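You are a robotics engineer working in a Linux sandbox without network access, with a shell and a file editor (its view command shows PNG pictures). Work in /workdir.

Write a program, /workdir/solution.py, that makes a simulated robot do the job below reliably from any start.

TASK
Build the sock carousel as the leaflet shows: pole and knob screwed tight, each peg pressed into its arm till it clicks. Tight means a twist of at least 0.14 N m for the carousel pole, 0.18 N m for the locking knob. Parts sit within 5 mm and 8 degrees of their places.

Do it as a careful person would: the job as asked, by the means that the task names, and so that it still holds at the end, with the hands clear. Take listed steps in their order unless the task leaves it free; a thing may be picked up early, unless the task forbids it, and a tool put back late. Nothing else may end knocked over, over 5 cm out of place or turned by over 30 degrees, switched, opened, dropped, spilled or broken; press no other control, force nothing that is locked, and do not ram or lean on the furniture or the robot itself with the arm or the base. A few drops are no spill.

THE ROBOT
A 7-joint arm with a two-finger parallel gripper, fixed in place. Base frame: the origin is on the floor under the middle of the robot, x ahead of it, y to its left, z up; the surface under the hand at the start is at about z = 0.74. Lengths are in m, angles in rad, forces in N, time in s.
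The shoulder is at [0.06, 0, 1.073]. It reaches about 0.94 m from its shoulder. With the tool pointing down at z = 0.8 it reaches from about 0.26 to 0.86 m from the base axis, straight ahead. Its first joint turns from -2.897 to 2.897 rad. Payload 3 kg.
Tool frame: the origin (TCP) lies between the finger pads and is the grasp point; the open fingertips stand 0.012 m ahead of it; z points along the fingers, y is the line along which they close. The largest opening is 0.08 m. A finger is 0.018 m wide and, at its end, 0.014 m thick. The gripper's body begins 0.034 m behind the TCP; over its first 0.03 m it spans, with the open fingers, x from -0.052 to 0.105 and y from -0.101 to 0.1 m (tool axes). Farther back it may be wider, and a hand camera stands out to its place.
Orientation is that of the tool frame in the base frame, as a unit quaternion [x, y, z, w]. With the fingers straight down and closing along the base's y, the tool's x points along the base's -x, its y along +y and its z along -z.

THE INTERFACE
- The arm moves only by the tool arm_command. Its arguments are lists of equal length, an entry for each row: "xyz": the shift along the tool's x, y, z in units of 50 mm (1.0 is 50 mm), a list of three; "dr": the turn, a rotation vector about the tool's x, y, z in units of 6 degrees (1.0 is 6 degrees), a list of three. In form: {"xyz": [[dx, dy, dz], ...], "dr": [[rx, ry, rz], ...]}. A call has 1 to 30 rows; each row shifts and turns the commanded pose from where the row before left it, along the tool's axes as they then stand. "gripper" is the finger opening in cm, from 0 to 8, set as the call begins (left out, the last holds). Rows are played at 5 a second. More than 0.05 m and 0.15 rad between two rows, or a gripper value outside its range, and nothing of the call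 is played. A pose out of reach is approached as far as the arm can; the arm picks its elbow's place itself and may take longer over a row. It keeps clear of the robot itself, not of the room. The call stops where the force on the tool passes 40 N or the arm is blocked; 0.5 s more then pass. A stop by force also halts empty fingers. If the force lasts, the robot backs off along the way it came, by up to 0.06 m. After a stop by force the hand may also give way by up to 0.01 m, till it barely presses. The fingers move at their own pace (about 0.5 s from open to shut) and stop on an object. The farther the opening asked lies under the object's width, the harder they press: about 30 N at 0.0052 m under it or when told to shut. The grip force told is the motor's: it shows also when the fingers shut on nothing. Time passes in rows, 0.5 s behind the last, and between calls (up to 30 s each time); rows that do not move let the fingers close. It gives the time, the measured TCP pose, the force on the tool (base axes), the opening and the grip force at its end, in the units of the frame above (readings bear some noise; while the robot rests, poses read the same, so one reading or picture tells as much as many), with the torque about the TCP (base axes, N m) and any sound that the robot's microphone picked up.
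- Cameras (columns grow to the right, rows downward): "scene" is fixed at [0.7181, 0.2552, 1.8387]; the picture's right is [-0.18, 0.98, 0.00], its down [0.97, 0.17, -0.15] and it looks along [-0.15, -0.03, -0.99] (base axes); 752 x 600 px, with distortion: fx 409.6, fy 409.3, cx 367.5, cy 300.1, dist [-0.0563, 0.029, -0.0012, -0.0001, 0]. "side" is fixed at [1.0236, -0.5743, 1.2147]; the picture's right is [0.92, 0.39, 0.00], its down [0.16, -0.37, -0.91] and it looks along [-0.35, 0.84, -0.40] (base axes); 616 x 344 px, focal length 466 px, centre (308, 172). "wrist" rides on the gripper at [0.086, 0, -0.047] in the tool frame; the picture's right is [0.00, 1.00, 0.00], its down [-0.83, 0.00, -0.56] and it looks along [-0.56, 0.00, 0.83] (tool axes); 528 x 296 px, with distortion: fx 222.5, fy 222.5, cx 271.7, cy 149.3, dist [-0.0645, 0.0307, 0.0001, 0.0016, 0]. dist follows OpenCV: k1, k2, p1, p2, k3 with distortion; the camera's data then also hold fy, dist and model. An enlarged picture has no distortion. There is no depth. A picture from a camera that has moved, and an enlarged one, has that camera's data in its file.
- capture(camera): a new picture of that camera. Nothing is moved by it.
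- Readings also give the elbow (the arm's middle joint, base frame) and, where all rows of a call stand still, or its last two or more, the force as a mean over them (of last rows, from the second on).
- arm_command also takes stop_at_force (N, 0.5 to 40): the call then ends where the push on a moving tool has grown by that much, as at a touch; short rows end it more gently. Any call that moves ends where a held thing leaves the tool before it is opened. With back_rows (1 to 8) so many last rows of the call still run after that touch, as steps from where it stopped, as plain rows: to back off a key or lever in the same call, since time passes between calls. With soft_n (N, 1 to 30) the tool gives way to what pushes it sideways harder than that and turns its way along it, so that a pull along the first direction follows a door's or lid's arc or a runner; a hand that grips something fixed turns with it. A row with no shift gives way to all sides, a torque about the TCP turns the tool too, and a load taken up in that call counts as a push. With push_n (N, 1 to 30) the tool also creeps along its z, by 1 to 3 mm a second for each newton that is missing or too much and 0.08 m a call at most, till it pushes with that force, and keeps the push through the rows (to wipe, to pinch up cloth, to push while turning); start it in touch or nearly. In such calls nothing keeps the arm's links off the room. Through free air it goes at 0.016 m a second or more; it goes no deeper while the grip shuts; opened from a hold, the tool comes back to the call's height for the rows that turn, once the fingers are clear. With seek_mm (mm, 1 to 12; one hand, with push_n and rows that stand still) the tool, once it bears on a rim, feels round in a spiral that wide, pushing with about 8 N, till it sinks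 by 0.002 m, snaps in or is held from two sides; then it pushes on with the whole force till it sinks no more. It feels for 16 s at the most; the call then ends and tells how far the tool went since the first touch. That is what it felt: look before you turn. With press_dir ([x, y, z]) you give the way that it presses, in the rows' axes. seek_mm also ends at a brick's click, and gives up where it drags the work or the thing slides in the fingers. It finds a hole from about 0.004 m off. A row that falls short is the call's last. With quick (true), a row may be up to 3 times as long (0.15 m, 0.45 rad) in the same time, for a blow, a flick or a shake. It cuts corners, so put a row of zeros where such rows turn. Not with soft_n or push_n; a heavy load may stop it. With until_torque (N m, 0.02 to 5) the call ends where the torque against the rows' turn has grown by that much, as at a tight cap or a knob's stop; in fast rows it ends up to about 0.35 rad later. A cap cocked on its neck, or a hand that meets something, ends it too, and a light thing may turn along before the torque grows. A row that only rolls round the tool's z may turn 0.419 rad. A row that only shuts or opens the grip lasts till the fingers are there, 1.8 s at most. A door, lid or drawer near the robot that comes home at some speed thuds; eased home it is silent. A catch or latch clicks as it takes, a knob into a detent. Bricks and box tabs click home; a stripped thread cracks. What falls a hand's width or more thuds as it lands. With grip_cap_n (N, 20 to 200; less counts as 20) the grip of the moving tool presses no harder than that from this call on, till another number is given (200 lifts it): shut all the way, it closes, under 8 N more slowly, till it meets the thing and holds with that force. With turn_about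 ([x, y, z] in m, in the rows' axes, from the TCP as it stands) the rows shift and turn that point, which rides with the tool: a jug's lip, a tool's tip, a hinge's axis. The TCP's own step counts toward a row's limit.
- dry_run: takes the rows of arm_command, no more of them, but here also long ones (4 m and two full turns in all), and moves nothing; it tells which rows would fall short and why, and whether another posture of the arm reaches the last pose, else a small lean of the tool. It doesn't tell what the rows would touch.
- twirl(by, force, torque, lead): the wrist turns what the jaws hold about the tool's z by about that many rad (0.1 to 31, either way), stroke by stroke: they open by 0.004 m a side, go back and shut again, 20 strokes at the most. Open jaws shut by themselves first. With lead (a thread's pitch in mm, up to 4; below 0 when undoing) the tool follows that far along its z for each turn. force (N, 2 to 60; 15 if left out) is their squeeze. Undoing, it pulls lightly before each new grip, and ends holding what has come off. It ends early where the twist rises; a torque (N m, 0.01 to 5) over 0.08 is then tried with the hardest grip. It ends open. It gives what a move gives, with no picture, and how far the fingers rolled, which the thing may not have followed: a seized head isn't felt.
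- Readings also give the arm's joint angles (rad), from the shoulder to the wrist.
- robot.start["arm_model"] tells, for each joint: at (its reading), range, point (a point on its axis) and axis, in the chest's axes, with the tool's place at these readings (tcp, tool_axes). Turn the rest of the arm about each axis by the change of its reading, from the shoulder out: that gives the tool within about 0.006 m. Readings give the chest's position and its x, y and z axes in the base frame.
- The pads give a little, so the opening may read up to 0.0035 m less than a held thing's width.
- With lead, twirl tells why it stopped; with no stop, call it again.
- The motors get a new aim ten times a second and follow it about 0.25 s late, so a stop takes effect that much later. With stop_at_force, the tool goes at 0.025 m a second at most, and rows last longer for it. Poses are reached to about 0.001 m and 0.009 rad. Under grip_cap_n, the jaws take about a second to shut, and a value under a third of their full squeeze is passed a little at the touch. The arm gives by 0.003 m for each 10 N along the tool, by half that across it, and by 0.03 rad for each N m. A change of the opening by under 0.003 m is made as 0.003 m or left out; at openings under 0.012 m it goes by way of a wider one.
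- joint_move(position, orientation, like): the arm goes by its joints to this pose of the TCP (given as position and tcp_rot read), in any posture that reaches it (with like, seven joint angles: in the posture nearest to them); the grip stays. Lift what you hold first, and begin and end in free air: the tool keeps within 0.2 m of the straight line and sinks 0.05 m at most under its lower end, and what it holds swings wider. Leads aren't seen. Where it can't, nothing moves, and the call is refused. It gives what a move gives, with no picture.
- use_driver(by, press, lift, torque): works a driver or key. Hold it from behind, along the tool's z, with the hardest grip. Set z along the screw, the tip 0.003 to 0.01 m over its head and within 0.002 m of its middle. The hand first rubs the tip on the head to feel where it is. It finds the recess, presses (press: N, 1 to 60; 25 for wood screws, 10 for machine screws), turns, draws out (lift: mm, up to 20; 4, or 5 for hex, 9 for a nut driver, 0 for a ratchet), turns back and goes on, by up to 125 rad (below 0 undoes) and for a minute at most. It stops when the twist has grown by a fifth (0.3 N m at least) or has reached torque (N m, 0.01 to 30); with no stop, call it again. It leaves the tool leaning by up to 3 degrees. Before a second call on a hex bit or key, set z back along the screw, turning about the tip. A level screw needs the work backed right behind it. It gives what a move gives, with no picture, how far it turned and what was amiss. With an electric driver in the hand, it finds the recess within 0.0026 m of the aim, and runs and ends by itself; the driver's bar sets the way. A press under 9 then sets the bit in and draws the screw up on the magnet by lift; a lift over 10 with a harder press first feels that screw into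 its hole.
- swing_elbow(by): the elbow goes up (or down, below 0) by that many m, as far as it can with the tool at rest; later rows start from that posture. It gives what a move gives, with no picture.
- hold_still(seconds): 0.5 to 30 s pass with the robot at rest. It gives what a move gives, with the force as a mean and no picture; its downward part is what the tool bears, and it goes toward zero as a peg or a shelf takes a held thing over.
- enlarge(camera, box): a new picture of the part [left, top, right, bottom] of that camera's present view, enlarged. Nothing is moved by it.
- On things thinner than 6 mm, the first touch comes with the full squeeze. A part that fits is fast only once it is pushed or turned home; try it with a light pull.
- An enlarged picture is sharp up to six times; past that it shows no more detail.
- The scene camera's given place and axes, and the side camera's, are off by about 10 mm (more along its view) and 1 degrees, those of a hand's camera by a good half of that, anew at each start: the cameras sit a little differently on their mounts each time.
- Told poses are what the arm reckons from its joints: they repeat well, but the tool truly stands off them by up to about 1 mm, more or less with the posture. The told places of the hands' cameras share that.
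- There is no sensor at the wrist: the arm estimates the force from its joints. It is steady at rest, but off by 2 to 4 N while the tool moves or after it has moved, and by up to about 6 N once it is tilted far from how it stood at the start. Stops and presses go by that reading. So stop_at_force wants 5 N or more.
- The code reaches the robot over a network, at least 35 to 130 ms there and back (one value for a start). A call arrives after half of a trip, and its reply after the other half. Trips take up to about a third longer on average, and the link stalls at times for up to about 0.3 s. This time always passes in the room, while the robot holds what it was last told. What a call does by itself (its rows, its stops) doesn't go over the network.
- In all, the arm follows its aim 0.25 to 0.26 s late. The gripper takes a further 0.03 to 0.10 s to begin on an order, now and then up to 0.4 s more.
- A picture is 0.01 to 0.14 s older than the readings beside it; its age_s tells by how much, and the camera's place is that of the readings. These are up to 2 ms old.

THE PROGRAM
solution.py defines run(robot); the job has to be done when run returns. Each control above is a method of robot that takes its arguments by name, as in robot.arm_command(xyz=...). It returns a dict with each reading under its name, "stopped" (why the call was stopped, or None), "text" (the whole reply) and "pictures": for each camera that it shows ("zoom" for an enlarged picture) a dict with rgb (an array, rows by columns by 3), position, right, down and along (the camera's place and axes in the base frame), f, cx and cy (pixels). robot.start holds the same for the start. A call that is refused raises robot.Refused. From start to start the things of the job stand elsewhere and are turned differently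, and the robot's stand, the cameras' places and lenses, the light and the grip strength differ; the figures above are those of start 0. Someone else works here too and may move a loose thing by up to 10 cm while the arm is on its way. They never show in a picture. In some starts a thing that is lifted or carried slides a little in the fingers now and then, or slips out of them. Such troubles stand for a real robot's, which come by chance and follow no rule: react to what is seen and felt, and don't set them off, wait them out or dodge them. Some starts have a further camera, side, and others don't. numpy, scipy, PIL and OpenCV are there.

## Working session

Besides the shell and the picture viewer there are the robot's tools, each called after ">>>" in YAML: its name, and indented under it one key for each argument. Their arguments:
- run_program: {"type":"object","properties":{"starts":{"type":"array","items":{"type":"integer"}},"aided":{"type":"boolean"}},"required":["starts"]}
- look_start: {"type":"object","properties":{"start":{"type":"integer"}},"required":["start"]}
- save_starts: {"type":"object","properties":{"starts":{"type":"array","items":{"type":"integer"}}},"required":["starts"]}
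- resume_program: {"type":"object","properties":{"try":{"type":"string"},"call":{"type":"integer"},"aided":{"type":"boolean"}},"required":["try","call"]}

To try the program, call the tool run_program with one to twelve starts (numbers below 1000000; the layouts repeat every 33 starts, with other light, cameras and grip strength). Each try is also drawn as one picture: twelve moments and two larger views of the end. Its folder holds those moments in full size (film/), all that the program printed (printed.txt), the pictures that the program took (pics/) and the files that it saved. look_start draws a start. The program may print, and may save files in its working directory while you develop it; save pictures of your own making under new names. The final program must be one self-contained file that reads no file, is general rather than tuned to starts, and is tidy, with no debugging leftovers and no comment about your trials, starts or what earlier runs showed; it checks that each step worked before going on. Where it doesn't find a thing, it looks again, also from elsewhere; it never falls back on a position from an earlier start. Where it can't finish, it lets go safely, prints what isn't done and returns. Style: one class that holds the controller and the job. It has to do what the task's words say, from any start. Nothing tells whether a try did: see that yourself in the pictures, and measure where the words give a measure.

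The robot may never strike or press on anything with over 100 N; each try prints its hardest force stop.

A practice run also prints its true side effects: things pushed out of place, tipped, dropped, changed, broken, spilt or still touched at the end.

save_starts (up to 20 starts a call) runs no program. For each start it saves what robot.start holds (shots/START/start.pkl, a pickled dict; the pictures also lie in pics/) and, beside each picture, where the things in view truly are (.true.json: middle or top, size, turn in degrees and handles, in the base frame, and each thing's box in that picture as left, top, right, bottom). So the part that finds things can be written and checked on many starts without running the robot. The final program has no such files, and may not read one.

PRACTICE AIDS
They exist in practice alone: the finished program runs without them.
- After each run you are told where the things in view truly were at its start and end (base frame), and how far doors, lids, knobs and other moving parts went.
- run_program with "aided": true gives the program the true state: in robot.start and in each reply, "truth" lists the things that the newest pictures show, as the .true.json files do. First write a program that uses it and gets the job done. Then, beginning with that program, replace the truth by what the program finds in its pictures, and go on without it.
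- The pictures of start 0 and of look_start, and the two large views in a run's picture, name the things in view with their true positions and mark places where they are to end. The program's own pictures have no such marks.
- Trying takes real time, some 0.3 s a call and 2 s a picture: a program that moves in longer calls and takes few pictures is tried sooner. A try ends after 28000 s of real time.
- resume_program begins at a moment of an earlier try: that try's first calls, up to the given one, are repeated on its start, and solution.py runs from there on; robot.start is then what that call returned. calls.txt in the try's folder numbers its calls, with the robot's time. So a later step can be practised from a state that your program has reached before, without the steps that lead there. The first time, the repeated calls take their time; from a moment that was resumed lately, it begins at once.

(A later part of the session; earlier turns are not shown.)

```bash
cd /workdir && cat src/60_plan.py
```

```text
    # ------------------------------------------------------------ planning

    def clearance(self, path, opening, obstacles, joints=()):
        """The hand's least gap along straight moves through the poses, and the arm's at those with joints given."""
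        def stations():
            yield path[0], None
            yield from zip(path, joints)
            for start, end in zip(path, path[1:]):
                way = start[:3, 3] - end[:3, 3]
                for part in np.linspace(0, 1, int(np.linalg.norm(way) / (8 * MM)) + 1, endpoint=False):
                    yield shifted(end, part * way), None

        gap = np.inf
        for tool, posture in stations():
            gap = min(gap, self.room(tool, opening, obstacles, posture))
            if gap < LEAST_GAP:
                break
        return gap

    def easiest(self, paths, opening, obstacles, extra=0.0):
        """The cost and the index of the path (a list of tool poses) with the least strain and slant that is clear."""
        paths, best = np.array(paths), (np.inf, None)
        costs = awkwardness(paths[:, 0]) + extra + self.whim(len(paths))
        costs[self.above_ground(paths[:, 0], hand_corners(opening)) < LEAST_GAP] = np.inf
        usable = np.flatnonzero(np.isfinite(costs))
        if not len(usable):
            return best
        joints, strains = best_postures(paths[usable], 64)
        joints, costs = joints.reshape(len(usable), -1, 7), costs[usable] + strains.reshape(len(usable), -1).max(1)
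        costs[np.abs(np.diff(joints[..., 6], axis=1)).max(1, initial=0) > 1.5] = np.inf
        for k in np.argsort(costs):
            if costs[k] >= best[0]:
                break
            gap = self.clearance(paths[usable[k]], opening, obstacles, joints[k])
            if gap >= LEAST_GAP and costs[k] + tightness(gap) < best[0]:
                best = costs[k] + tightness(gap), usable[k]
        return best

    @staticmethod
    def seat(socket):
        """The pose in which a part is let go in the socket."""
        if socket.base is None:
            return socket.seat
        T = socket.base.pose @ socket.seat
        return pose(T[:3, 3], about_z(bearing(T[:3, 0])))

    def placing(self, in_hand, width, socket, obstacles):
        """The best way to bring a part that is held like that into the socket, or None."""
        seats = [self.seat(socket) @ pose(rotation=about_z(2 * np.pi * k / socket.spins)) for k in range(socket.spins)]
        drops = np.zeros(len(seats)) if socket.base else np.array([0, 3, 7]) * MM
        seats = seats if socket.base else [shifted(seats[0], drop * Z) for drop in drops]
        tools = np.array(seats) @ inverse(in_hand)
        paths = [[T, backed(T), T, shifted(T, (socket.depth + HOVER) * Z)] for T in tools]
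        cost, k = self.easiest(paths, min(width + RELEASE, 0.08), obstacles, 200 * drops)
        if k is None:
            return None
        if socket.base:
            nose = apply(inverse(self.mount) @ in_hand, JOINS[socket.kind].nose - [0 * Z, 10 * MM * Z])
            cost += 1.5 * np.any(np.abs(pixels(self.wide, nose) - self.wide.size / 2) > self.wide.size / 2 - 10)
        return Record(cost=cost + socket.cost, socket=socket, tool=tools[k], seat=seats[k])

    def grasps(self, thing, neighbours, rough=False):
        """The grasps of a thing that are not plainly blocked, cheapest first, with what it takes to check them further."""
        grasps = make_grasps(thing.kind, thing.pose, rough)
        tools, costs = grasps.tools, grasps.costs + awkwardness(grasps.tools) + 0.4 * len(thing.misses)
        costs += np.minimum(0.4, 5 * np.linalg.norm(tools[:, :2, 3] - self.aim[:2, 3], axis=1))
        costs += 0.06 * (3 - np.einsum('nij,ij->n', tools[:, :3, :3], self.aim[:3, :3]))
        for miss in thing.misses:
            costs += (np.einsum('nij,ij->n', tools[:, :3, :3], miss[:3, :3]) > 2.9) & (np.abs(tools - miss)[:, :3, 3].max(1) < 8 * MM)
        for width in np.unique(grasps.widths):
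            some = np.flatnonzero((grasps.widths == width) & np.isfinite(costs))
            costs[some[self.above_ground(tools[some], hand_corners(width + 5 * MM)) < LEAST_GAP]] = np.inf
        grasps.beside = self.obstacles(neighbours, thing.pose[:3, 3])
        others, top = grasps.beside.data, apply(thing.pose, SHAPES[thing.kind].corners)[:, 2].max()
        grasps.around = self.obstacles([thing, *neighbours], thing.pose[:3, 3])
        grasps.overhead = cKDTree(np.vstack([others[others[:, 2] > top + 4 * MM], np.zeros(3)]))
        order, near = np.argsort(costs)[:np.isfinite(costs).sum()], grasps.around.query_ball_point(self.middle(thing), 0.14)
        for point in grasps.around.data[np.random.default_rng(0).permutation(near)[:200]]:
            local = np.einsum('ni,nij->nj', point - tools[order, :3, 3], tools[order, :3, :3])
            order = order[~inside_hand(local, grasps.widths[order] + 5 * MM)]
        grasps.thing, grasps.costs, grasps.order, grasps.strains, grasps.ways = thing, costs, order, {}, {}
        return grasps

    def grasp_strain(self, grasps, k):
        """The arm's strain in a grasp; infinite if the hand has no room there, open or shut."""
        if k not in grasps.strains:
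            tool, opening, grasps.strains[k] = grasps.tools[k], grasps.widths[k] + 5 * MM, np.inf
            if opening < 0.08 and self.room(tool, opening, grasps.around) >= LEAST_GAP:
                gap = self.room(tool, opening - 6 * MM, grasps.beside)
                (joints,), (cost,) = best_postures(tool, 64)
                if np.isfinite(cost) and min(gap, self.room(tool, opening, grasps.around, joints)) >= LEAST_GAP:
                    grasps.strains[k] = cost + tightness(gap)
        return grasps.strains[k]

    def way_out(self, grasps, k):
        """The best clear path from a grasp up into the open, which also serves to get there; or None."""
        if k in grasps.ways:
            return grasps.ways[k]
        thing, tool, best = grasps.thing, grasps.tools[k], None
        ahead, exits = unit(np.cross(tool[:3, 1], Z)), [(0, [0.06 * Z])]
        if thing.kind == 'peg' and thing.pose[2, 2] > 0.9:
            exits += [(0.6 + abs(side), [0.052 * Z, side * ahead]) for side in (0.03, -0.03, 0.06, -0.06)]
        else:
            exits += [(0.3, [-0.04 * tool[:3, 2], 0.04 * Z])] * int(-0.99 < tool[2, 2] < -0.5)
            exits += [(0.6 + abs(side), [rise * Z, side * ahead, 0.06 * Z])
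                      for side in (0.025, -0.025, 0.05, -0.05, 0.08, -0.08) for rise in (0.003, 0.011)]
        load = apply(grasps.gripped[k], SHAPES[thing.kind].cloud[::4])
        for cost, steps in exits:
            if best and cost >= best.cost:
                break
            offsets = np.cumsum([np.zeros(3), *steps, 0.08 * Z], axis=0)
            swept = np.vstack([np.linspace(a, b, 12) for a, b in zip(offsets, offsets[1:])])
            path = [shifted(tool, offset) for offset in offsets]
            if grasps.overhead.query(load + swept[:, None], distance_upper_bound=4 * MM)[0].min() < 4 * MM:
                continue
            for spare, penalty in ((5, 0.7), (9, 0.25), (14, 0)):
                opening = min(grasps.widths[k] + spare * MM, 0.08)
                gap = self.clearance(path, opening, grasps.around)
                if min(gap, self.above_ground(tool[None], hand_corners(opening))[0]) < LEAST_GAP:
                    break
                if (not best or cost + penalty + tightness(gap) < best.cost) and np.isfinite(best_postures(path[:-1], 64)[1]).all():
                    best = Record(cost=cost + penalty + tightness(gap), path=path[:-1], opening=opening)
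        grasps.ways[k] = best
        return best

    def best_plan(self, choices, sockets, placings, bound=12):
        """The cheapest of the things' grasps that leads to one of the sockets; placings keeps what was worked out."""
        best, least = None, min((socket.cost for socket in sockets), default=np.inf)
        for grasps in choices:
            obstacles = self.obstacles(self.others(grasps.thing))
            for k in grasps.order:
                if grasps.costs[k] + least >= bound:
                    break
                if grasps.costs[k] + self.grasp_strain(grasps, k) + least >= bound:
                    continue
                in_hand, cost = inverse(grasps.tools[k]) @ grasps.gripped[k], grasps.costs[k] + grasps.strains[k]
                for socket in sockets:
                    held = np.append(20 * in_hand[:3, 2 if socket.spins > 5 else 0:3], 250 * in_hand[:3, 3])
                    key = id(socket), tuple(np.rint(held).astype(int))
                    if cost + socket.cost >= bound:
                        continue
                    if key not in placings:
                        placings[key] = self.placing(in_hand, grasps.widths[k], socket, obstacles)
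                    if not placings[key] or cost + placings[key].cost >= bound:
                        continue
                    way = self.way_out(grasps, k)
                    if way and cost + placings[key].cost + way.cost < bound:
                        bound = cost + placings[key].cost + way.cost
                        best = Record(cost=bound, thing=grasps.thing, width=grasps.widths[k], rough=grasps.rough,
                                      in_hand=in_hand, opening=way.opening, path=way.path, socket=socket)
        return best

    def open_sockets(self, kind):
        """The sockets that wait for such a part, the farthest first."""
        waiting = [socket for socket in self.sockets if socket.kind == kind]
        return sorted(waiting, key=lambda socket: -np.linalg.norm(apply(self.seat(socket), 0.05 * X)[:2]))

    def shut_in(self, points, margin=0.0):
        """Which points the carousel's arms make hard to get at: those under them, and those so far that the forearm lies low."""
        from_foot = np.linalg.norm((points - self.known('foot')[0].pose[:3, 3])[..., :2], axis=-1)
        return (from_foot < 0.19 + margin) | (np.linalg.norm(points[..., :2], axis=-1) > 0.9 - margin)

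    def wanted(self, kind):
        """The loose parts to choose from. Pegs are wanted before their turn only where they would be shut in."""
        return [thing for thing in self.known(kind, False) if self.open_sockets(kind) or self.shut_in(self.middle(thing))]

    def resting_places(self, thing, placings):
        """Free places to put a part down on, turned so that a new grasp takes it to the carousel."""
        fixed = [other for other in self.things if other.kind in ('foot', 'peg tray', 'arm tray')]
        outline = ConvexHull(np.vstack([apply(other.pose, SHAPES[other.kind].corners)[:, :2] for other in fixed]))
        spots = np.stack(np.meshgrid(*np.linspace(outline.min_bound, outline.max_bound, 60).T, [TABLE]), -1).reshape(-1, 3)
        spots[:, 2] = self.ground(spots)
        spots = spots[(spots[:, 2] <= TRAY_FLOOR) & ~(self.shut_in(spots, 0.04) & (thing.kind == 'peg'))]
        neighbours, cloud, places = self.others(thing), SHAPES[thing.kind].cloud, []
        points = self.obstacles(neighbours).data
        taken, tall = cKDTree(points[::2, :2]), cKDTree(points[points[:, 2] > TABLE + 0.03, :2])
        worth = 0.4 * np.minimum(tall.query(spots[:, :2])[0], 0.15) - 0.02 * np.linalg.norm(spots - thing.pose[:3, 3], axis=1)
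        worth -= 0.15 * np.abs(np.linalg.norm(spots[:, :2], axis=1) - 0.66)
        stances = [pose(rotation=about_z(yaw)) @ STANCES[thing.kind][0].rest for yaw in np.arange(0, 360, 30) * DEG]
        for turned in stances + [np.eye(4)] * int(thing.kind == 'pole' and thing.pose[2, 2] > 0.9):
            covers = spots[:, None, :2] + apply(turned, cloud[::len(cloud) // 40])[:, :2]
            space = np.minimum(taken.query(covers, distance_upper_bound=0.05)[0].min(1), 0.05)
            inside = (covers @ outline.equations[:, :2].T + outline.equations[:, 2]).max((1, 2)) < 0
            merit = np.where(inside & (space > 8 * MM), worth + space, -np.inf)
            part = Record(kind=thing.kind, pose=shifted(turned, spots[merit.argmax()]), misses=[])
            if merit.max() < -1:
                continue
            if self.open_sockets(thing.kind):
                plan = self.best_plan([self.grasps(part, neighbours)], self.open_sockets(thing.kind), placings, 6)
            else:  # a peg that has to wait is best laid with its head towards the robot
                plan = Record(cost=0.4 * angle_between(part.pose[:2, 2], -part.pose[:2, 3]))
            if plan:
                places.append(Record(kind=thing.kind, base=None, seat=shifted(part.pose, 1.5 * MM * Z), depth=0.01, spins=1, cost=plan.cost))
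        return sorted(places, key=lambda place: place.cost)

    def possible(self, choices):
        """Those of the things' sets of grasps in which at least one grasp can be made."""
        return [grasps for grasps in choices if any(self.grasp_strain(grasps, k) < np.inf and self.way_out(grasps, k) for k in grasps.order)]

    def plan(self, kind):
        """Chooses a part and a grasp that leads straight to a socket, or else to a place for a new grasp; or None."""
        loose, placings, direct = self.wanted(kind), {}, None
        choices = [self.grasps(thing, self.others(thing)) for thing in loose]
        for socket in self.open_sockets(kind):
            direct = self.best_plan(choices, [socket], placings, direct.cost if direct else 12) or direct
            if direct and (direct.cost < 3.2 or kind == 'peg' and direct.thing.pose[2, 2] > 0.9):
                return direct
        lying_pegs = [peg for peg in self.known('peg', False) if peg.pose[2, 2] < 0.9]
        choices += [self.grasps(peg, self.others(peg), rough=True) for peg in loose if kind == 'peg' and peg.pose[2, 2] < 0.9]
        # Where there is no other way, the fingers may push lying pegs aside.
        choices = self.possible(choices) or self.possible([self.grasps(thing, self.others(thing, *lying_pegs)) for thing in loose])
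        if not choices:
            return None
        places = [place for place in self.resting_places(choices[0].thing, placings) if not direct or place.cost < direct.cost - 1.5]
        return self.best_plan(choices, places, placings) or direct

    def plan_shove(self, kind):
        """A plan to push a part that no grasp reaches towards open ground, with the shut fingertips."""
        loose = [thing for thing in self.wanted(kind) if kind not in ('peg', 'pole') or thing.pose[2, 2] < 0.9]
        if not loose or not self.open_sockets(kind):
            return None
        thing = loose[self.failures % len(loose)]
        cloud, obstacles = apply(thing.pose, SHAPES[kind].cloud[::2]), self.obstacles(self.others(thing), thing.pose[:3, 3])
        points = obstacles.data[obstacles.data[:, 2] < TABLE + 0.1]
        low, tall = cKDTree(points[:, :2]), cKDTree(points[np.abs(points[:, 2] - TABLE) > 0.02, :2])
        strokes, best = [], None
        for (site, _, cost), angle in itertools.product(SITES[kind], np.arange(0, 360, 15) * DEG):
            site = apply(thing.pose, np.array(site) * MM)
            carried = np.linalg.norm(cloud - site, axis=1) < 0.025
            for length in (0.01, 0.017, 0.026, 0.04):
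                moved = cloud + length * heading(angle)
                cost += 15 * np.isfinite(obstacles.query(moved, distance_upper_bound=3 * MM)[0]).mean()
                moved = moved[carried, :2]
                space = np.minimum(low.query(moved)[0], 0.02) + np.interp(tall.query(moved)[0], (0, 0.04, 0.11), (0, 0.04, 0.06))
                strokes.append((cost + 200 * np.mean(2 * np.maximum(np.linalg.norm(moved, axis=1) - 0.9, 0) - space), site, angle, length))
        costs = np.array([stroke[0] for stroke in strokes]) + self.whim(len(strokes))
        for k in np.argsort(costs):
            if best and costs[k] + 1 >= best.cost:
                break
            paths = self.stroke_paths(cloud, *strokes[k][1:])
            extra, choice = self.easiest(paths, 0, obstacles) if paths else (np.inf, None)
            if costs[k] + extra < (best.cost if best else np.inf):
                best = Record(cost=costs[k] + extra, thing=thing, path=paths[choice], opening=0, socket=None)
        return best

    def stroke_paths(self, cloud, site, angle, length):
        """Paths, last pose first, on which the shut fingertips meet a part near the site and push it on by length."""
        paths, way, steps = [], heading(angle), np.arange(-0.09, 0.01, 3 * MM)
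        lane = cloud[np.abs((cloud - site) @ heading(angle + np.pi / 2)) < 0.025][::2]
        for skew, pitch, rise in itertools.product((0, 30, -30, 60, -60, 90, -90, 180), (0, 20, -20, 35, 45, 52), (-5, 0)):
            axes = facing_down(angle + skew * DEG, pitch * DEG)
            corners = hand_corners(0)[np.abs(hand_corners(0)[:, 2]) < 0.013] @ axes.T
            tool = pose(site - 8 * MM * axes[:, 2] * (1, 1, 0) + (rise * MM - corners[:, 2].min()) * Z, axes)
            local = apply(inverse(tool), lane - steps[:, None, None] * way)
            touches = inside_hand(local.reshape(-1, 3), 0).reshape(len(steps), -1).any(1)
            if touches.any() and not touches[0]:
                start, end = (shifted(tool, (steps[touches.argmax()] + extra) * way) for extra in (-9 * MM, length))
                paths.append([end, start, backed(start, 0.06)])
        return paths
```

```bash
cd /workdir && cat src/70_job.py src/90_run.py; cat x/dev.py x/full.py mk.sh
```

```text
    # ------------------------------------------------------------ handling parts

    def approach(self, kind):
        """Goes to where the way to a part begins, and plans anew after a close look until the plan holds."""
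        view = None
        for _ in range(6):
            self.search(kind)
            plan = self.plan(kind) or self.draw_tray(kind) and self.plan(kind) or self.plan_shove(kind)
            if not plan:
                for thing in self.wanted(kind):
                    self.forget(thing)
                raise RuntimeError(f'the hand does not get at the {kind}')
            thing, start = plan.thing, plan.path[-1]
            near = np.linalg.norm(start[:3, 3] - self.aim[:3, 3]) < 0.025 and np.linalg.norm(turn_between(start, self.aim)) < 25 * DEG
            if near and thing.view is view:
                break
            self.grip(plan.opening)
            self.travel(start)
            view = self.look(self.middle(thing), 0.1 if kind in ('pole', 'arm') else 0.055)
            self.observe(view, [kind])
        self.grip(plan.opening)
        self.settle(start, MM)
        return plan

    def feel_along(self, path):
        """Goes gently along a path from its last pose to its first, and back out if it is held up."""
        for k in reversed(range(len(path) - 1)):
            self.follow([path[k]], step=0.01, stop_at_force=9)
            if np.linalg.norm(self.tool[:3, 3] - path[k][:3, 3]) > 3 * MM:
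                self.follow(path[k + 1:], step=0.02)
                raise RuntimeError('the fingers met something')

    def pick(self, kind):
        """Takes a part, and returns the socket that the grasp was chosen for."""
        plan = self.approach(kind)
        thing = plan.thing
        if not plan.socket:
            self.feel_along(plan.path)
            self.follow(plan.path[1:], step=0.02)
            self.forget(thing)
            raise RuntimeError(f'the {kind} had to be pushed free')
        thing.misses.append(plan.path[0])
        self.feel_along(plan.path)
        self.grip(0)
        under, over = (3.5 * MM, 1.2 * MM) if plan.width > 11.5 * MM and not plan.rough else (4 * MM, 4 * MM)
        if not (5 * MM if plan.rough else plan.width - under) < self.reply['opening'] < plan.width + over:
            self.grip(plan.opening)
            self.follow(plan.path[1:])
            raise RuntimeError(f'the fingers did not close on the {kind}')
        thing.in_hand = inverse(self.tool) @ plan.path[0] @ plan.in_hand
        thing.in_hand[1, 3] = plan.in_hand[1, 3]
        thing.gripped, thing.setbacks, thing.rough = thing.in_hand, 0, plan.rough
        thing.width, thing.opening, self.held = plan.width, self.reply['opening'], thing
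        self.move(*plan.path[1:], step=0.01, stop_at_force=15)
        return plan.socket

    def draw_tray(self, kind):
        """At a long reach the hand has to slant, and the rack is in its way: slides the peg tray nearer. Returns whether it did."""
        tray = self.known('peg tray')[0]
        far = any(np.linalg.norm(self.middle(thing)[:2]) > 0.78 for thing in self.wanted(kind))
        if self.tray_home is not None or not self.open_sockets(kind) or not far:
            return False
        beside = self.obstacles([thing for thing in self.others(tray) if not self.lies_in(tray, thing)])
        way, length = -np.sign(tray.pose[:2, 0] @ tray.pose[:2, 3]) * tray.pose[:3, 0], 0
        cloud = apply(tray.pose, SHAPES[tray.kind].cloud[::5])
        while length < 0.085 and beside.query(cloud + (length + 0.01) * way)[0].min() > 0.012:
            length += 0.01
        home = tray.pose
        for part in (1, 0.7, 0.4):
            path = length * part > 0.015 and self.slide_path(tray, shifted(home, length * part * way))
            if path:
                self.tray_home = home
                self.slide(tray, path)
                return True
        return False

    def return_tray(self):
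        """Slides the peg tray back to where it stood."""
        tray = self.known('peg tray')[0]
        path = self.slide_path(tray, self.tray_home)
        if path:
            self.slide(tray, path)
        if np.linalg.norm((tray.pose - self.tray_home)[:2, 3]) > 0.015 or np.linalg.norm(turn_between(tray.pose, self.tray_home)) > 8 * DEG:
            raise RuntimeError('the peg tray is not back in its place')
        self.tray_home = None

    def lies_in(self, tray, thing):
        return not thing.attached and np.all(np.abs(apply(inverse(tray.pose), self.middle(thing))[:2]) < SHAPES[tray.kind].corners.max(0)[:2])

    def slide_path(self, tray, goal):
        """The easiest path that takes the tray by its rack to the goal pose, last pose first; or None."""
        holds = [pose(np.array([x, RACK_LINE, 53]) * MM, facing_down(azimuth, pitch * DEG))
                 for x in range(-100, 101, 25) for azimuth in (0, np.pi) for pitch in (0, 20, -20, 40)]
        paths = [[backed(goal @ hold), goal @ hold, tray.pose @ hold, backed(tray.pose @ hold)] for hold in holds]
        k = self.easiest(paths, 0.045, self.obstacles(self.others(tray)), [3 * abs(hold[0, 3]) for hold in holds])[1]
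        return None if k is None else paths[k]

    def slide(self, tray, path):
        """Slides the tray with what lies in it along the path, and looks where it all has come to."""
        self.grip(0.045)
        self.travel(path[3])
        self.feel_along(path[2:])
        self.grip(0)
        before = self.tool
        if abs(self.reply['opening'] - 0.0225) < 4 * MM:
            self.follow([path[1]], step=0.005, swing=0.03, stop_at_force=20)
            motion = pose(self.tool[:3, 3] * (1, 1, 0), about_z(bearing(self.tool[:3, 1]) - bearing(before[:3, 1]))) @ pose(-before[:3, 3] * (1, 1, 0))
            for thing in [thing for thing in self.things if self.lies_in(tray, thing)]:
                thing.pose = motion @ thing.pose
        self.grip(0.045)
        self.follow([backed(self.aim)], step=0.02)
        self.look_over(tray)

    def fit_held(self, view):
        """Measures how the held part sits in the fingers: as it was gripped, or else having slid."""
        thing, frame = self.held, self.tool @ pose(rotation=turn(90 * DEG * X))
        views = [view] + ([self.look(self.tool[:3, 3], 0.06)] if thing.kind == 'pole' else [])
        for shift, pivot, reach, least_match in (((1.5, 1.2, 0.5), 3, 3, 0.78), ((6, 6, 0.7), 12, 12, 0.65)):
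            thing.pose = self.tool @ thing.gripped
            result = self.fit([thing], views, shift, (1, 1.5), pivot, reach, frame)
            if result.match > least_match:
                thing.pose = result.motion @ thing.pose
                thing.in_hand = inverse(self.tool) @ thing.pose
                return
        thing.setbacks += 1
        raise RuntimeError(f'the {thing.kind} is not seen in the fingers')

    def well_held(self):
        """Whether the held part is fit to go on as it is held. If not, it is laid down and taken anew."""
        return not self.held.rough and self.held.setbacks < 3 and abs(self.reply['opening'] - self.held.opening) < 2 * MM

    def fit_base(self, base, view, needed=True):
        """Measures where the part of the carousel is that takes the next part."""
        for slack in (1.5, 5) if needed else (1,):
            if base.kind == 'arm':
                result, moved = self.fit([base], [view], slack, 1.5, 1, 3 * slack, base.pose @ pose(RING_RADIUS * X)), [base]
            else:
                spin = 2 * slack if base.kind == 'hub' else 0.01
                result, moved = self.fit([base], [view], (slack, slack, 0.3), 0.01, spin, 2 * slack, base.pose), self.carousel()
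            if result.match > 0.55 and result.count > 20:
                for thing in moved:
                    thing.pose = result.motion @ thing.pose
                return
        if needed:
            self.locate_carousel()
            raise RuntimeError(f'the {base.kind} is not seen in its place')

    def seated_tool(self, placing):
        """The tool's pose that puts the held part, as it now sits in the fingers, into its socket."""
        thing, seat = self.held, self.seat(placing.socket)
        if placing.socket.spins > 1:
            axes = placing.tool[:3, :3] @ thing.in_hand[:3, :3]
            seat = pose(seat[:3, 3], least_turn(axes[:, 2], Z) @ axes)
        return seat @ inverse(thing.in_hand)

    def lower(self, goal, beyond):
        """Goes down to goal, and that far beyond, till the touch. Returns how high over goal it ends."""
        self.follow([shifted(goal, -beyond * Z)], step=0.005, stop_at_force=7)
        return self.tool[2, 3] - goal[2, 3]

    def line_up(self, placing):
        """Brings the held part over its socket and lines it up by sight. Returns the tool's pose that seats it."""
        thing, base, join = self.held, placing.socket.base, JOINS[self.held.kind]
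        in_sight = self.in_sight(base, shifted(placing.tool, (join.depth + 15 * MM) * Z))
        if not in_sight:
            mouth = apply(placing.seat, join.nose + join.depth * Z)
            self.view_from(mouth, 0.17, like=placing.tool)
            self.fit_base(base, self.look(mouth, 0.07))
        path = [shifted(self.seated_tool(placing), (join.depth + gap) * Z) for gap in (15 * MM, HOVER)]
        self.travel(path[1])
        self.feel_along(path)
        for gap, tolerance in ((8 * MM, 3 * MM), (3 * MM, 0.35 * MM)):
            view = self.look(apply(thing.pose, join.nose), 0.06)
            self.fit_held(view)
            self.fit_base(base, view, in_sight)
            goal = self.seated_tool(placing)
            self.settle(shifted(goal, (join.depth + gap) * Z), tolerance)
        return goal

    def insert(self, placing):
        """Lets the held part into its socket, feeling for the hole if need be; lifts it clear if that fails."""
        thing, beyond = self.held, 0 if self.held.kind == 'peg' else 3 * MM
        thing.setbacks, self.clicks = thing.setbacks + 1, 0
        try:
            goal = self.line_up(placing)
            if self.lower(goal, beyond) > 3.5 * MM:
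                down = (self.aim[:3, :3].T @ -Z).tolist()
                self.command([(0, 0, 0)] * 2, [(0, 0, 0)] * 2, push_n=6, seek_mm=3, press_dir=down)
                goal[:2, 3] = self.tool[:2, 3]
                if self.lower(goal, beyond) > 3.5 * MM:
                    raise RuntimeError(f'the {thing.kind} does not go in')
        except RuntimeError:
            rise = placing.tool[2, 3] + placing.socket.depth + HOVER - self.aim[2, 3]
            self.follow([shifted(self.aim, max(0, rise) * Z)], step=0.005)
            raise

    def release(self):
        thing, self.held = self.held, None
        self.grip(thing.width + RELEASE)
        self.follow([backed(self.tool)], step=0.02)
        return thing

    def put_down(self, placing=None):
        """Lays the held part down, on any free place unless one is given."""
        placing = placing or self.first_placing(self.resting_places(self.held, {}))
        if not placing:
            raise RuntimeError(f'there is nowhere to put the {self.held.kind}')
        self.travel(shifted(placing.tool, (placing.socket.depth + HOVER) * Z))
        self.lower(placing.tool, 0)
        self.release().misses = []

    def attach(self, kind):
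        """Brings one part of that kind into its socket, by way of a new grasp if need be."""
        for _ in range(4):
            sockets = [] if self.held else [self.pick(kind)]
            placing = self.first_placing([socket for socket in sockets + self.open_sockets(kind) if not socket.base or self.well_held()])
            if placing and placing.socket.base:
                self.insert(placing)
                thing = self.release()
                self.check_seated(thing, placing.socket)
                self.sockets = [socket for socket in self.sockets if socket is not placing.socket]
                return self.add_to_carousel(thing)
            self.put_down(placing)
        raise RuntimeError(f'the {kind} could not be brought to the carousel')

    def first_placing(self, sockets):
        thing, obstacles = self.held, self.obstacles()
        return next(filter(None, (self.placing(thing.in_hand, thing.width, socket, obstacles) for socket in sockets)), None)

    def check_seated(self, thing, socket):
        """Looks whether the part that was let go has stayed in its socket."""
        seat = self.seat(socket)
        if thing.kind == 'arm':
            seat = seat @ pose(25 * MM * X, turn(3.5 * DEG * Y)) @ pose(-25 * MM * X)
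        elif thing.kind == 'hub':
            seat = pose(seat[:3, 3], about_z(bearing(thing.pose[:3, 0])))
        elif thing.kind == 'peg':
            seat = pose(seat[:3, 3] - 13.5 * MM * Z, thing.pose[:3, :3])
        else:
            seat = pose(seat[:3, 3])
        thing.pose = seat
        view = self.look(self.middle(thing), 0.07)
        result = self.fit([thing], [view], (1, 1, 6 if thing.kind == 'peg' else 1), 2 if thing.kind in ('arm', 'peg') else 0.3, 2, 6)
        if result.match < 0.45:
            self.forget(thing)
            raise RuntimeError(f'the {thing.kind} has not stayed in its place')
        thing.pose = result.motion @ thing.pose

    def add_to_carousel(self, base):
        """Counts the thing as part of the carousel and opens the sockets that it has."""
        base.attached, base.fast, base.turns = True, base.kind in ('foot', 'hub', 'arm'), THREAD_TURNS.get(base.kind)
        for kind, join in JOINS.items():
            for k in range(5 if kind == 'arm' else 1) if join.base == base.kind else ():
                yaw = bearing(base.pose[:3, 3]) + HUB_YAW - bearing(base.pose[:3, 0]) if kind == 'hub' else k * 72 * DEG
                self.sockets.append(Record(kind=kind, base=base, seat=pose(join.seat, about_z(yaw)), depth=join.depth, spins=join.spins, cost=0))

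    def locate_carousel(self):
        """Finds the carousel anew, for it may have been shifted or turned."""
        foot, parts = self.known('foot')[0], self.carousel()
        centre, poses = foot.pose[:3, 3], [thing.pose for thing in parts]
        self.view_from(centre + 0.08 * Z, 0.38, unit(0.45 * heading(bearing(centre)) - Z))
        view = self.look(centre + 0.08 * Z, 0.21)
        camera, depth = self.camera(view), depth_map(view, self.bodies(view, self.others(*parts)))
        spotted = max(spot(view, camera, evidence(view, 'foot', camera), depth, STANCES['foot'][0], self.ground),
                      key=lambda guess: guess[0], default=(0, foot.pose))[1][:3, 3]
        places = [centre] + [np.append(spotted[:2], TABLE)] * int(np.linalg.norm((spotted - centre)[:2]) > 0.01)
        best = 0.4, np.eye(4)
        for place, spin in itertools.product(places, np.arange(-36, 36, 12) * DEG if self.known('hub', True) else [0]):
            guess = pose(place, about_z(spin)) @ pose(-centre)
            for thing, T in zip(parts, poses):
                thing.pose = guess @ T
            result = self.fit([thing for thing in parts if thing.kind in ('foot', 'hub', 'arm')], [view], (6, 6, 0.1), 0.01, 4, 15, pose(place))
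            if result.match - 0.1 * abs(spin) > best[0]:
                best = result.match - 0.1 * abs(spin), result.motion @ guess
        for thing, T in zip(parts, poses):
            thing.pose = best[1] @ T

    # ------------------------------------------------------------ fastening

    def reach_over(self, thing, height, opening, pitches=(0,), stroke=0.0):
        """Goes to just short of a point on the thing's axis, with room to turn by stroke there. Returns the tool's axes."""
        point = thing.pose[:3, 3] + height * Z
        tools = [[pose(point, facing_down(azimuth - part * stroke, pitch * DEG)) for part in (0, 0.5, 1)]
                 for azimuth in np.arange(0, 360, 15) * DEG for pitch in pitches]
        nearness = [0.03 * np.linalg.norm(turn_between(self.aim, path[0])) ** 2 for path in tools]
        paths = [[backed(path[0]), *path, backed(path[-1])] for path in tools]
        k = self.easiest(paths, opening, self.obstacles(self.others(thing)), nearness)[1]
        if k is None:
            raise RuntimeError(f'the {thing.kind} is out of reach')
        self.grip(opening)
        self.travel(paths[k][0])
        return tools[k][0][:3, :3]

    def measure(self, thing, height):
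        """Refits a part of the carousel that is being screwed down. Returns how high it stands over the table."""
        view = self.look(thing.pose[:3, 3] + height * Z, 0.06)
        for slack in (2, 7):
            result = self.fit([thing], [view], (slack, slack, 2.5), 0.01, 0.01, 2 * slack)
            if result.match > 0.55:
                for part in self.carousel():
                    part.pose = shifted(part.pose, result.values[:3] * (1, 1, part is thing))
                return thing.pose[2, 3] - TABLE
        self.locate_carousel()
        raise RuntimeError(f'the {thing.kind} is not seen on the carousel')

    def twirl(self, thing, height, opening, **options):
        """Spins a part down its thread from above. Returns whether the twist rose."""
        axes = self.reach_over(thing, height, opening, stroke=2.6)
        self.measure(thing, height)
        goal = pose(thing.pose[:3, 3] + height * Z, axes)
        self.settle(shifted(goal, 0.025 * Z), 2 * MM)
        if self.lower(goal, 0) > 3 * MM:
            raise RuntimeError(f'the fingers do not get round the {thing.kind}')
        self.settle(goal, 0.6 * MM)
        reply = self.note(self.robot.twirl(lead=THREAD_PITCH, **options))
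        self.aim = self.tool
        thing.pose = shifted(thing.pose, (self.tool[2, 3] - goal[2, 3]) * Z)
        self.grip(opening)
        self.move(shifted(self.aim, RETREAT * Z))
        thing.turns -= abs(reply['fingers rolled']) / (2 * np.pi)
        return 'rose to the torque' in reply['text'] or 'too hard' in reply['text']

    def screw_pole(self, pole):
        """Spins the pole down by its spindle to just short of the thread's end, and tightens it by its wider collar."""
        for spare in (0, 0, 0.3, 0.6, 1.5):
            while pole.turns > 0.1:
                if self.twirl(pole, 0.152, 0.026, by=2 * np.pi * (pole.turns - 0.05), force=15):
                    break
            if self.tighten_pole(pole):
                pole.pose[2, 3] = TABLE + 30 * MM
                return
            pole.turns = spare
        raise RuntimeError('the pole does not turn tight')

    def tighten_pole(self, pole, stroke=51 * DEG, step=3 * DEG):
        """One stroke about the pole with a slanted grip on its collar. Returns whether the twist rose well above the bare hand's."""
        axes = self.reach_over(pole, 0.119, 0.05, (50, 55), stroke + 4 * step)
        self.measure(pole, 0.119)
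        centre = pole.pose[:3, 3] + 0.119 * Z
        self.move(backed(pose(centre, axes), 2 * MM), step=0.01, stop_at_force=9)
        twists, tight = [], False
        for count in range(1, int(stroke / step) + 5):
            self.move(backed(pose(centre, about_z(-count * step) @ axes), 2 * MM))
            twists.append(self.reply['wrist_torque'][2])
            if count == 4:
                self.grip(0)
            tight = count >= 8 and np.mean(twists[-4:]) > np.mean(twists[:4]) + 0.22
            if tight:
                break
        self.grip(0.05)
        self.follow([backed(self.aim)])
        return tight

    def screw_knob(self, knob):
        """Spins the knob down until it turns no further at well over the twist that is asked for."""
        for _ in range(8):
            tight = self.twirl(knob, 0.019, 0.052, by=2 * np.pi * min(max(knob.turns + 0.08, 0.08 - knob.turns), 4.9), force=12, torque=0.3)
            if tight and knob.turns < 0.5:
                for arm in self.known('arm', True):
                    arm.pose = pose(arm.pose[:3, 3] * (1, 1, 0) + (TABLE + 156.8 * MM) * Z, about_z(bearing(arm.pose[:3, 0])) @ turn(1.5 * DEG * Y))
                self.locate_carousel()
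                return
        raise RuntimeError('the knob does not turn tight')

    def press_peg(self, peg):
        """Presses the peg down with the shut fingertips till it clicks, but not so far that the carousel tips."""
        axes = self.reach_over(peg, 0.072, 0, (0, 15, -15, 30, -30))
        goal = pose(apply(peg.pose, 0.06 * Z) - 0.012 * axes[:, 2], axes)
        self.settle(shifted(goal, 0.01 * Z), MM)
        touch = self.lower(goal, 0.02) + goal[2, 3]
        for depth in [5 * MM] + 16 * [2 * MM]:
            self.command([-depth * axes[2]])
            self.aim = shifted(self.aim, -depth * Z)
            if self.clicks or self.reply['wrist_force'][2] > min(28 + 3 * self.failures, 35) or self.tool[2, 3] < touch - 9 * MM:
                break
        self.move(shifted(goal, 0.03 * Z), step=0.008)
        self.locate_carousel()
        if not self.clicks:
            raise RuntimeError('the peg does not click')

    # ------------------------------------------------------------ the whole job

    def persist(self, step, tries):
        """Runs a step, and again where it goes wrong."""
        for self.failures in range(tries):
            try:
                return step()
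            except (RuntimeError, self.robot.Refused) as error:
                reason = error
        raise RuntimeError(reason)

    def missing(self):
        """The kinds of the parts that are still to be fitted and made fast, in the leaflet's order."""
        return [kind for kind, count in PART_COUNTS.items() for _ in range(count - sum(part.fast for part in self.known(kind, True)))]

    def advance(self):
        """Does the next step: makes fast the part that was last put on, or else puts on the next.

        Before the first arm goes on, pegs that the arms would shut in are laid within easy reach.
        """
        kind = self.missing()[0]
        for part in self.known(kind, True):
            if not part.fast:
                {'pole': self.screw_pole, 'knob': self.screw_knob, 'peg': self.press_peg}[kind](part)
                part.fast = True
                return
        if self.held and self.held.kind != kind:
            self.put_down()
        elif kind == 'arm' and not self.held and not self.open_sockets('peg') and self.wanted('peg') and self.early_tries:
            self.early_tries -= 1
            self.pick('peg')
        else:
            self.attach(kind)

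    def build(self):
        try:
            while self.missing():
                self.persist(self.advance if self.carousel() else self.survey, 12)
            print('The carousel is built.')
        except RuntimeError as error:
            print(f'The carousel is not finished, for {error}. Still to be fitted: {", ".join(self.missing())}.')
        self.withdraw()

    def withdraw(self):
        """Puts down what is still held, puts the peg tray back if it was moved, and takes the hand clear."""
        try:
            if self.held:
                self.persist(self.put_down, 2)
        except RuntimeError:
            self.held = None
            self.lower(self.aim, self.aim[2, 3] - TABLE - 0.02)
            self.grip(0.08)
        try:
            if self.tray_home is not None:
                self.persist(self.return_tray, 4)
        except RuntimeError as error:
            print(f'The place is not tidied, for {error}.')
        self.follow([shifted(self.aim, 0.1 * Z)])


def run(robot):
    CarouselBuilder(robot).build()


# ---- development wrapper (not part of the final program)
import pickle,time,copy
np.set_printoptions(precision=4,suppress=True,linewidth=170)
_dbg=open('debug.txt','w')
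def dbg(*a): print(*a,file=_dbg,flush=True)
class Counted:
    def __init__(self,r): self.r=r;self.n=0;self.start=r.start;self.Refused=r.Refused
    def __getattr__(self,k):
        def f(**a): self.n+=1;return getattr(self.r,k)(**a)
        return f
class Dev(CarouselBuilder):
    def __init__(self,robot):
        self.log=[];self.errors=[];self.quiet=False;self.calls=0;self.truth=robot.start.get('truth')
        super().__init__(Counted(robot));self.snaps={}
    def snap(self,why):
        d={k:v for k,v in vars(self).items() if k not in('robot','log','snaps','errors')};d['reply']={k:v for k,v in self.reply.items() if k!='pictures'}
        memo={}
        for t in self.things:
            if getattr(t,'view',None) is not None: memo[id(t.view)]=t.view.n
        self.snaps[self.robot.n]=copy.deepcopy(d,memo);dbg('@ %d %s'%(self.robot.n,why))
    def advance(self):
        self.snap('advance %s %d'%(self.missing()[0],self.failures));return super().advance()
    def restore(self,folder,n):
        self.log,snaps=pickle.load(open(folder+'/log.pkl','rb')),pickle.load(open(folder+'/snaps.pkl','rb'));vars(self).update(snaps[n])
        if hasattr(self,'robot'): self.robot.n=n
        for t in self.things:
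            t.view=self.log[t.view]['view'];t.view.smooth=cv2.GaussianBlur(t.view.rgb.astype(np.float32),(0,0),.8)
    def note(self,r):
        super().note(r)
        if r.get('truth'): self.truth=r['truth']
        known=('time_s','position','tcp_rot','wrist_','opening','grasp_force','joint','elbow','chest','mean force','stops so far')
        extra=[l[:110] for l in r['text'].split('\n') if l and not l.startswith(known)]
        self.calls+=1;dbg('   .%d'%self.robot.n,r['time_s'],np.round(np.array(r['position'])*1e3,1),'F',r['wrist_force'],'Mz',r['wrist_torque'][2],'o',r['opening'],'q',np.round(self.joints,1).tolist(),*extra)
        return r
    def look(self,target,half):
        v=super().look(target,half);v.n=len(self.log);v.fits=[]
        self.log.append(dict(view=v,error=self.camera_error,tool=self.tool,truth=self.truth,things=[(t.kind,t.pose) for t in self.things]));dbg('look',v.n);return v
    def fit(self,things,views,*a,**k):
        r=super().fit(things,views,*a,**k);T=r.motion@things[0].pose
        if not self.quiet: dbg('  fit',things[0].kind,[v.n for v in views],'match',np.round(r.matches,2),'n',r.count,np.round(r.values[:3]*1e3,1),np.round(r.values[3:]/DEG,1),'at',np.round(T[:3,3]*1e3,1),'tilt %.1f'%(np.arccos(min(1,T[2,2]))/DEG))
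        if not self.quiet: views[-1].fits+=[(t.kind,inverse(self.camera(views[-1]))@r.motion@t.pose,r.match) for t in things]
        return r
    def discover(self,view,*a):
        self.quiet=True;t=super().discover(view,*a);self.quiet=False
        if t: dbg('  found',t.kind,np.round(self.middle(t)*1e3,1),'tilt %.0f merit %.2f'%(np.arccos(min(1,t.pose[2,2]))/DEG,t.merit));view.fits.append((t.kind,inverse(self.camera(view))@t.pose,t.merit))
        return t
    def plan(self,kind):
        p=super().plan(kind)
        if not p: dbg('  plan none',[np.round(self.middle(t)*1e3) for t in self.wanted(kind)]);return p
        T=p.path[0]
        dbg('  plan',kind,np.round(self.middle(p.thing)*1e3),'c%.1f slant %.0f lean %.0f w%.0f o%.0f'%(p.cost,np.arccos(-T[2,2])/DEG,np.arcsin(T[2,1])/DEG,p.width/MM,p.opening/MM),'rough' if p.rough else '','stage' if p.socket.base is None else '',len(p.path),'in_hand',np.round(p.in_hand[:3,3]*1e3,1));return p
    def plan_shove(self,kind):
        p=super().plan_shove(kind)
        if p: T=p.path[0];dbg('  plan shove',np.round(T[:3,3]*1e3),np.round((T-p.path[1])[:3,3]*1e3),'slant %.0f c%.1f'%(np.arccos(-T[2,2])/DEG,p.cost))
        return p
    def calibrate(self,foot):
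        super().calibrate(foot);dbg('  cal',np.round(self.camera_error[:3,3]*1e3,1),np.round(turn_between(np.eye(4),self.camera_error)/DEG,2),foot.pose[:3,3])
    def save(self):
        for e in self.log: e['view']=copy.copy(e['view']);e['view'].smooth=None
        for s in self.snaps.values(): s['wide'].smooth=s['wide'].rgb=None
        pickle.dump(self.log,open('log.pkl','wb'));pickle.dump(self.snaps,open('snaps.pkl','wb'))
def _trace(name):
    f=getattr(Dev,name)
    def g(self,*a,**k):
        dbg('>',name,*[x.kind if hasattr(x,'kind') else x for x in a if isinstance(x,(str,int,float)) or hasattr(x,'kind')]);t=time.process_time()
        try: return f(self,*a,**k)
        except Exception as e:
            if not hasattr(e,'told'): e.told=1;dbg('!',name,repr(e)[:200]);self.errors.append('%s@%d: %s'%(name,self.reply['time_s'],str(e)[:60]))
            raise
        finally:
            if time.process_time()-t>3: dbg('<',name,'cpu %.1f'%(time.process_time()-t))
    setattr(Dev,name,g)
for _n in 'travel jump view_from observe survey calibrate pick put_down attach insert release check_seated screw_pole tighten_pole twirl screw_knob press_peg locate_carousel plan plan_shove slide return_tray'.split():
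    if hasattr(Dev,_n): _trace(_n)
def run(robot):
    c=Dev(robot)
    try: c.build()
    finally:
        c.save();print('t %d cpu %.0f'%(c.reply['time_s'],time.process_time()),len(c.errors),'; '.join(list(dict.fromkeys(c.errors))[:5]))
#!/bin/bash
cd /workdir; cat src/[0-8]*.py x/dev.py "$@" > solution.py
```

```bash
cd /workdir && cat dset.py lv.py d.sh s.sh ed.py res.sh; ls runs; cat t.py
```

```text
from lib import *
def load(s):
    d=pickle.load(open(f'/workdir/data/{s}.pkl','rb'))
    for e in d:
        v=make_view(e['pic']);e['view']=v
        e['cam']=v.told if e['name'].startswith('scene') else v.told@d[-1]['fix']
    return d
def get(d,name):
    r=[e for e in d if e['name']==name];return r[0] if r else None
def truth(d):
    th={}
    for e in d:
        for t in e['truth'] or []: th[(t['name'],tuple(t['centre']))]=t
    return list(th.values())
def alltruth(s):
    import ortho
    th={}
    for t in ortho.things(s)+truth(load(s)): th[(t['name'],tuple(np.round(t['centre'],2)))]=t
    return list(th.values())
MOUNT=pose([.0863,-.0003,-.0466],np.array([[0,1,0],[-.8269,0,-.5623],[-.5623,0,.8269]]).T)
class Off(CarouselBuilder):
    def __init__(self,err=np.eye(4)):
        self.things=[];self.sockets=[];self.held=None;self.failures=0;self.tray_home=None;self.early_tries=5;self.aim=pose((.5,.3,1.1),facing_down(np.pi));self.wide=Record(f=222.5,centre=np.array([271.,149]),size=np.array([528,296]));self.camera_error=err;self.mount=MOUNT
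def revive(v,opening=80):
    v.smooth=cv2.GaussianBlur(v.rgb.astype(np.float32),(0,0),.8)
    if not hasattr(v,'fingers'): v.fingers=make_shape('black',finger_solids(opening,1)+finger_solids(opening,-1),spacing=50)
    return v
CENTRE={'arm':(.083,0,.011),'pole':(0,0,.086),'peg':(0,0,.03),'hub':(0,0,.02),'knob':(0,0,.016),'foot':(0,0,.021),'leaflet':(0,0,.133),'arm tray':(0,0,.006),'peg tray':(0,0,.027)}
NAMES={'arm':'carousel arm','pole':'carousel pole','peg':'swivel peg','hub':'slotted hub','knob':'locking knob','foot':'weighted carousel foot','leaflet':'leaflet','arm tray':'arm tray','peg tray':'peg tray'}
def compare(kind,T,th):
    c=apply(T,CENTRE[kind]);cand=[t for t in th if NAMES[kind] in t['name']]
    if not cand: return 'notruth',0
    t=min(cand,key=lambda t:np.linalg.norm(c-t['centre']));d=(c-t['centre'])/MM
    tilt=np.arccos(T[2,2])/DEG;s='%s d%s'%(kind,np.round(d).astype(int).tolist())
    if kind in('arm','leaflet','arm tray','peg tray'): s+=' y%.0f'%wrapped(bearing(T[:3,0])/DEG-t['yaw'],180 if kind=='arm tray' else 360)
    if kind in('peg','pole'): s+=' t%.0f/%d'%(tilt,t['tilt'])
    return s,np.linalg.norm(d)
def fixtures(c,th):
    for k in FIXTURES:
        for t in th:
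            if NAMES[k] in t['name']:
                T=pose(t['centre'][:2]+[TABLE],about_z(t['yaw']*DEG));c.things.append(Record(kind=k,pose=T,attached=False,view=None,failures=0));break
def snap(run,n):
    c=Off();L=pickle.load(open(f'/workdir/runs/{run}/log.pkl','rb'));vars(c).update(pickle.load(open(f'/workdir/runs/{run}/snaps.pkl','rb'))[n])
    for t in c.things: t.view=revive(L[t.view]['view'])
    c.L=L;return c
from dset import *
# usage: lv.py RUN n n RUN n ...  -> views with their fits ('12r' = raw)
ims=[]
for a in sys.argv[1:]:
    if '_' in a: L=pickle.load(open(f'runs/{a}/log.pkl','rb'));continue
    n=int(a.rstrip('r'));v=revive(L[n]['view']);last={}
    for k,T,m in v.fits: last[(k,tuple(np.round(apply(T,SHAPES[k].cloud.mean(0))/.03)))]=(k,T,m)
    ims.append(draw(v,[] if 'r' in a else [(SHAPES[k],T) for k,T,m in last.values()],1,f'{n}'))
sheet(ims,min(len(ims),3 if len(ims)!=4 else 2),__import__("os").environ.get("O","/workdir/v/a.png"))
#!/bin/bash
# d.sh RUN FROM_PATTERN N [all]
f=/workdir/runs/$1/debug.txt
if [ -z "$4" ]; then awk -v p="$2" '$0~p{f=1} f' $f | grep -v "^   \.\|^> travel\|^> observe\|^> plan\|^< " | sed -e 's/  */ /g' | cut -c1-150 | head -$3
else awk -v p="$2" '$0~p{f=1} f' $f | grep -v "^> travel\|^> observe\|^> plan\|^< " | sed -e 's/  */ /g; s/, / /g; s/stops so far.*at 40 N//; s/the force on the tool changed.*/touch/' | cut -c1-170 | head -$3; fi
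#!/bin/bash
# s.sh RUN from to
sed -n "$2,$3p" /workdir/runs/$1/debug.txt | grep -v "^> travel\|^> observe\|^> plan\|^< " | sed -e 's/  */ /g; s/, / /g; s/ q \[[^]]*\]//; s/the force on the tool changed.*/touch/; s/the tool went since the first touch/went/' | cut -c1-170
import glob
def rep(old,new):
    hits=[f for f in sorted(glob.glob('/workdir/src/*.py'))+['/workdir/x/dev.py'] if old in open(f).read()]
    assert len(hits)==1 and open(hits[0]).read().count(old)==1,(hits,old[:80])
    s=open(hits[0]).read();open(hits[0],'w').write(s.replace(old,new))
def fun(name,new):
    """replace a whole function or method"""
    import re
    for f in sorted(glob.glob('/workdir/src/*.py')):
        s=open(f).read();m=re.search(r'^( *)def %s\('%name,s,re.M)
        if not m: continue
        lines=s[m.start():].split('\n');n=1;ind=len(m.group(1))
        while n<len(lines) and (not lines[n].strip() or len(lines[n])-len(lines[n].lstrip())>ind): n+=1
        while not lines[n-1].strip(): n-=1
        open(f,'w').write(s[:m.start()]+'\n'.join(([new.strip('\n')] if new else [])+lines[n+(0 if new else 1):]));return
    raise KeyError(name)
#!/bin/bash
# res.sh RUN CALL [steps]
cd /workdir; cat > /tmp/res.py <<F
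def run(robot):
    robot.start.setdefault('pictures',{})['wrist']=dict(rgb=np.zeros((8,8,3),np.uint8),f=1,cx=1,cy=1,right=X,down=Y,along=Z,position=X)
    c=Dev(robot);c.restore('/workdir/runs/$1',$2);m=c.missing;stop=max(len(m())-${3:-99},0);c.missing=lambda:m()*(len(m())>stop)
    try: c.build()
    finally:
        c.save();print('t %d cpu %.0f'%(c.reply['time_s'],time.process_time()),len(c.errors),'; '.join(list(dict.fromkeys(c.errors))[:5]))
F
./mk.sh /tmp/res.py
002_start0
003_start0
004_start3
005_start16
006_start16
007_start16
008_start16
009_start16
010_start16
011_start16
012_start16
013_start16
014_start16
015_start16
016_start16
017_start16
018_start0
018_start1
018_start2
018_start3
018_start4
018_start5
018_start6
018_start7
018_start8
018_start9
019_start10
019_start11
019_start12
019_start13
019_start14
019_start15
019_start16
019_start17
019_start18
019_start19
020_start16
021_start0
021_start1
021_start10
021_start11
021_start2
021_start3
021_start4
021_start5
021_start6
021_start7
021_start8
021_start9
022_start11
022_start3
023_start11
023_start3
024_start1
024_start11
024_start2
024_start3
024_start4
024_start6
025_start1
025_start11
025_start2
025_start3
025_start4
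025_start6
026_start0
026_start10
026_start17
026_start18
026_start34
026_start5
026_start7
026_start9
027_start0
027_start17
027_start18
027_start4
027_start5
027_start7
028_start12
028_start13
028_start14
028_start15
028_start16
028_start19
028_start5
028_start8
from dset import *
def desc(p,pl):
    T=p.path[0];G=inverse(p.in_hand)
    return 'c%.1f sl%d/%d w%d+%d%s'%(p.cost,np.arccos(-T[2,2])/DEG,np.arccos(-pl.tool[2,2])/DEG,p.width/MM,round((p.opening-p.width)/MM),'' if len(p.path)==2 else ' x%d'%len(p.path))
def setup(s):
    c=Off();c.things=pickle.load(open('data/scenes.pkl','rb'))[s%100];[setattr(t,'misses',[]) for t in c.things];foot=c.known('foot')[0];note=''
    if s>=100:
        r=np.random.default_rng(s);obs=cKDTree(c.obstacles(c.others(foot)).data[:,:2])
        for _ in range(1000):
            d=r.uniform(.04,.1)*heading(r.uniform(0,7))
            if obs.query((foot.pose[:3,3]+d)[:2])[0]>.085: foot.pose=shifted(foot.pose,d);note='r%d(%+d)'%(np.linalg.norm(foot.pose[:2,3])*1e3,d[:2]@unit(foot.pose[:2,3])*1e3);break
    c.add_to_carousel(foot);c.search=lambda k:None
    return c,note
if __name__=='__main__':
  for s in map(int,sys.argv[1:]):
    c,note=setup(s);out=[];t0=time.time()
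    for kind,n in PART_COUNTS.items():
        o=[];t1=time.time()
        if not c.open_sockets(kind): break
        for _ in range(min(n,len(c.known(kind)))):
            try:
                for tr in range(3):
                    p=c.plan(kind);t=p.thing
                    if not p.socket: raise RuntimeError
                    t.in_hand=p.in_hand;t.width=p.width;c.held=t;pl=c.first_placing([p.socket]);c.held=None
                    if p.cost>3.2 or not p.socket.base: o.append(desc(p,pl)+('' if p.socket.base else ' S'))
                    t.pose=pl.seat.copy()
                    if p.socket.base: break
            except RuntimeError as e: o.append('NONE');break
            if kind=='pole': t.pose=pose(t.pose[:3,3]-.005*Z)
            if kind=='peg': t.pose[2,3]-=.0145
            c.sockets=[k for k in c.sockets if k is not p.socket];c.add_to_carousel(t)
        if o: out.append(kind+': '+', '.join(o))
    print(s,note,'%.0fs'%(time.time()-t0),' | '.join(out),flush=True)
```

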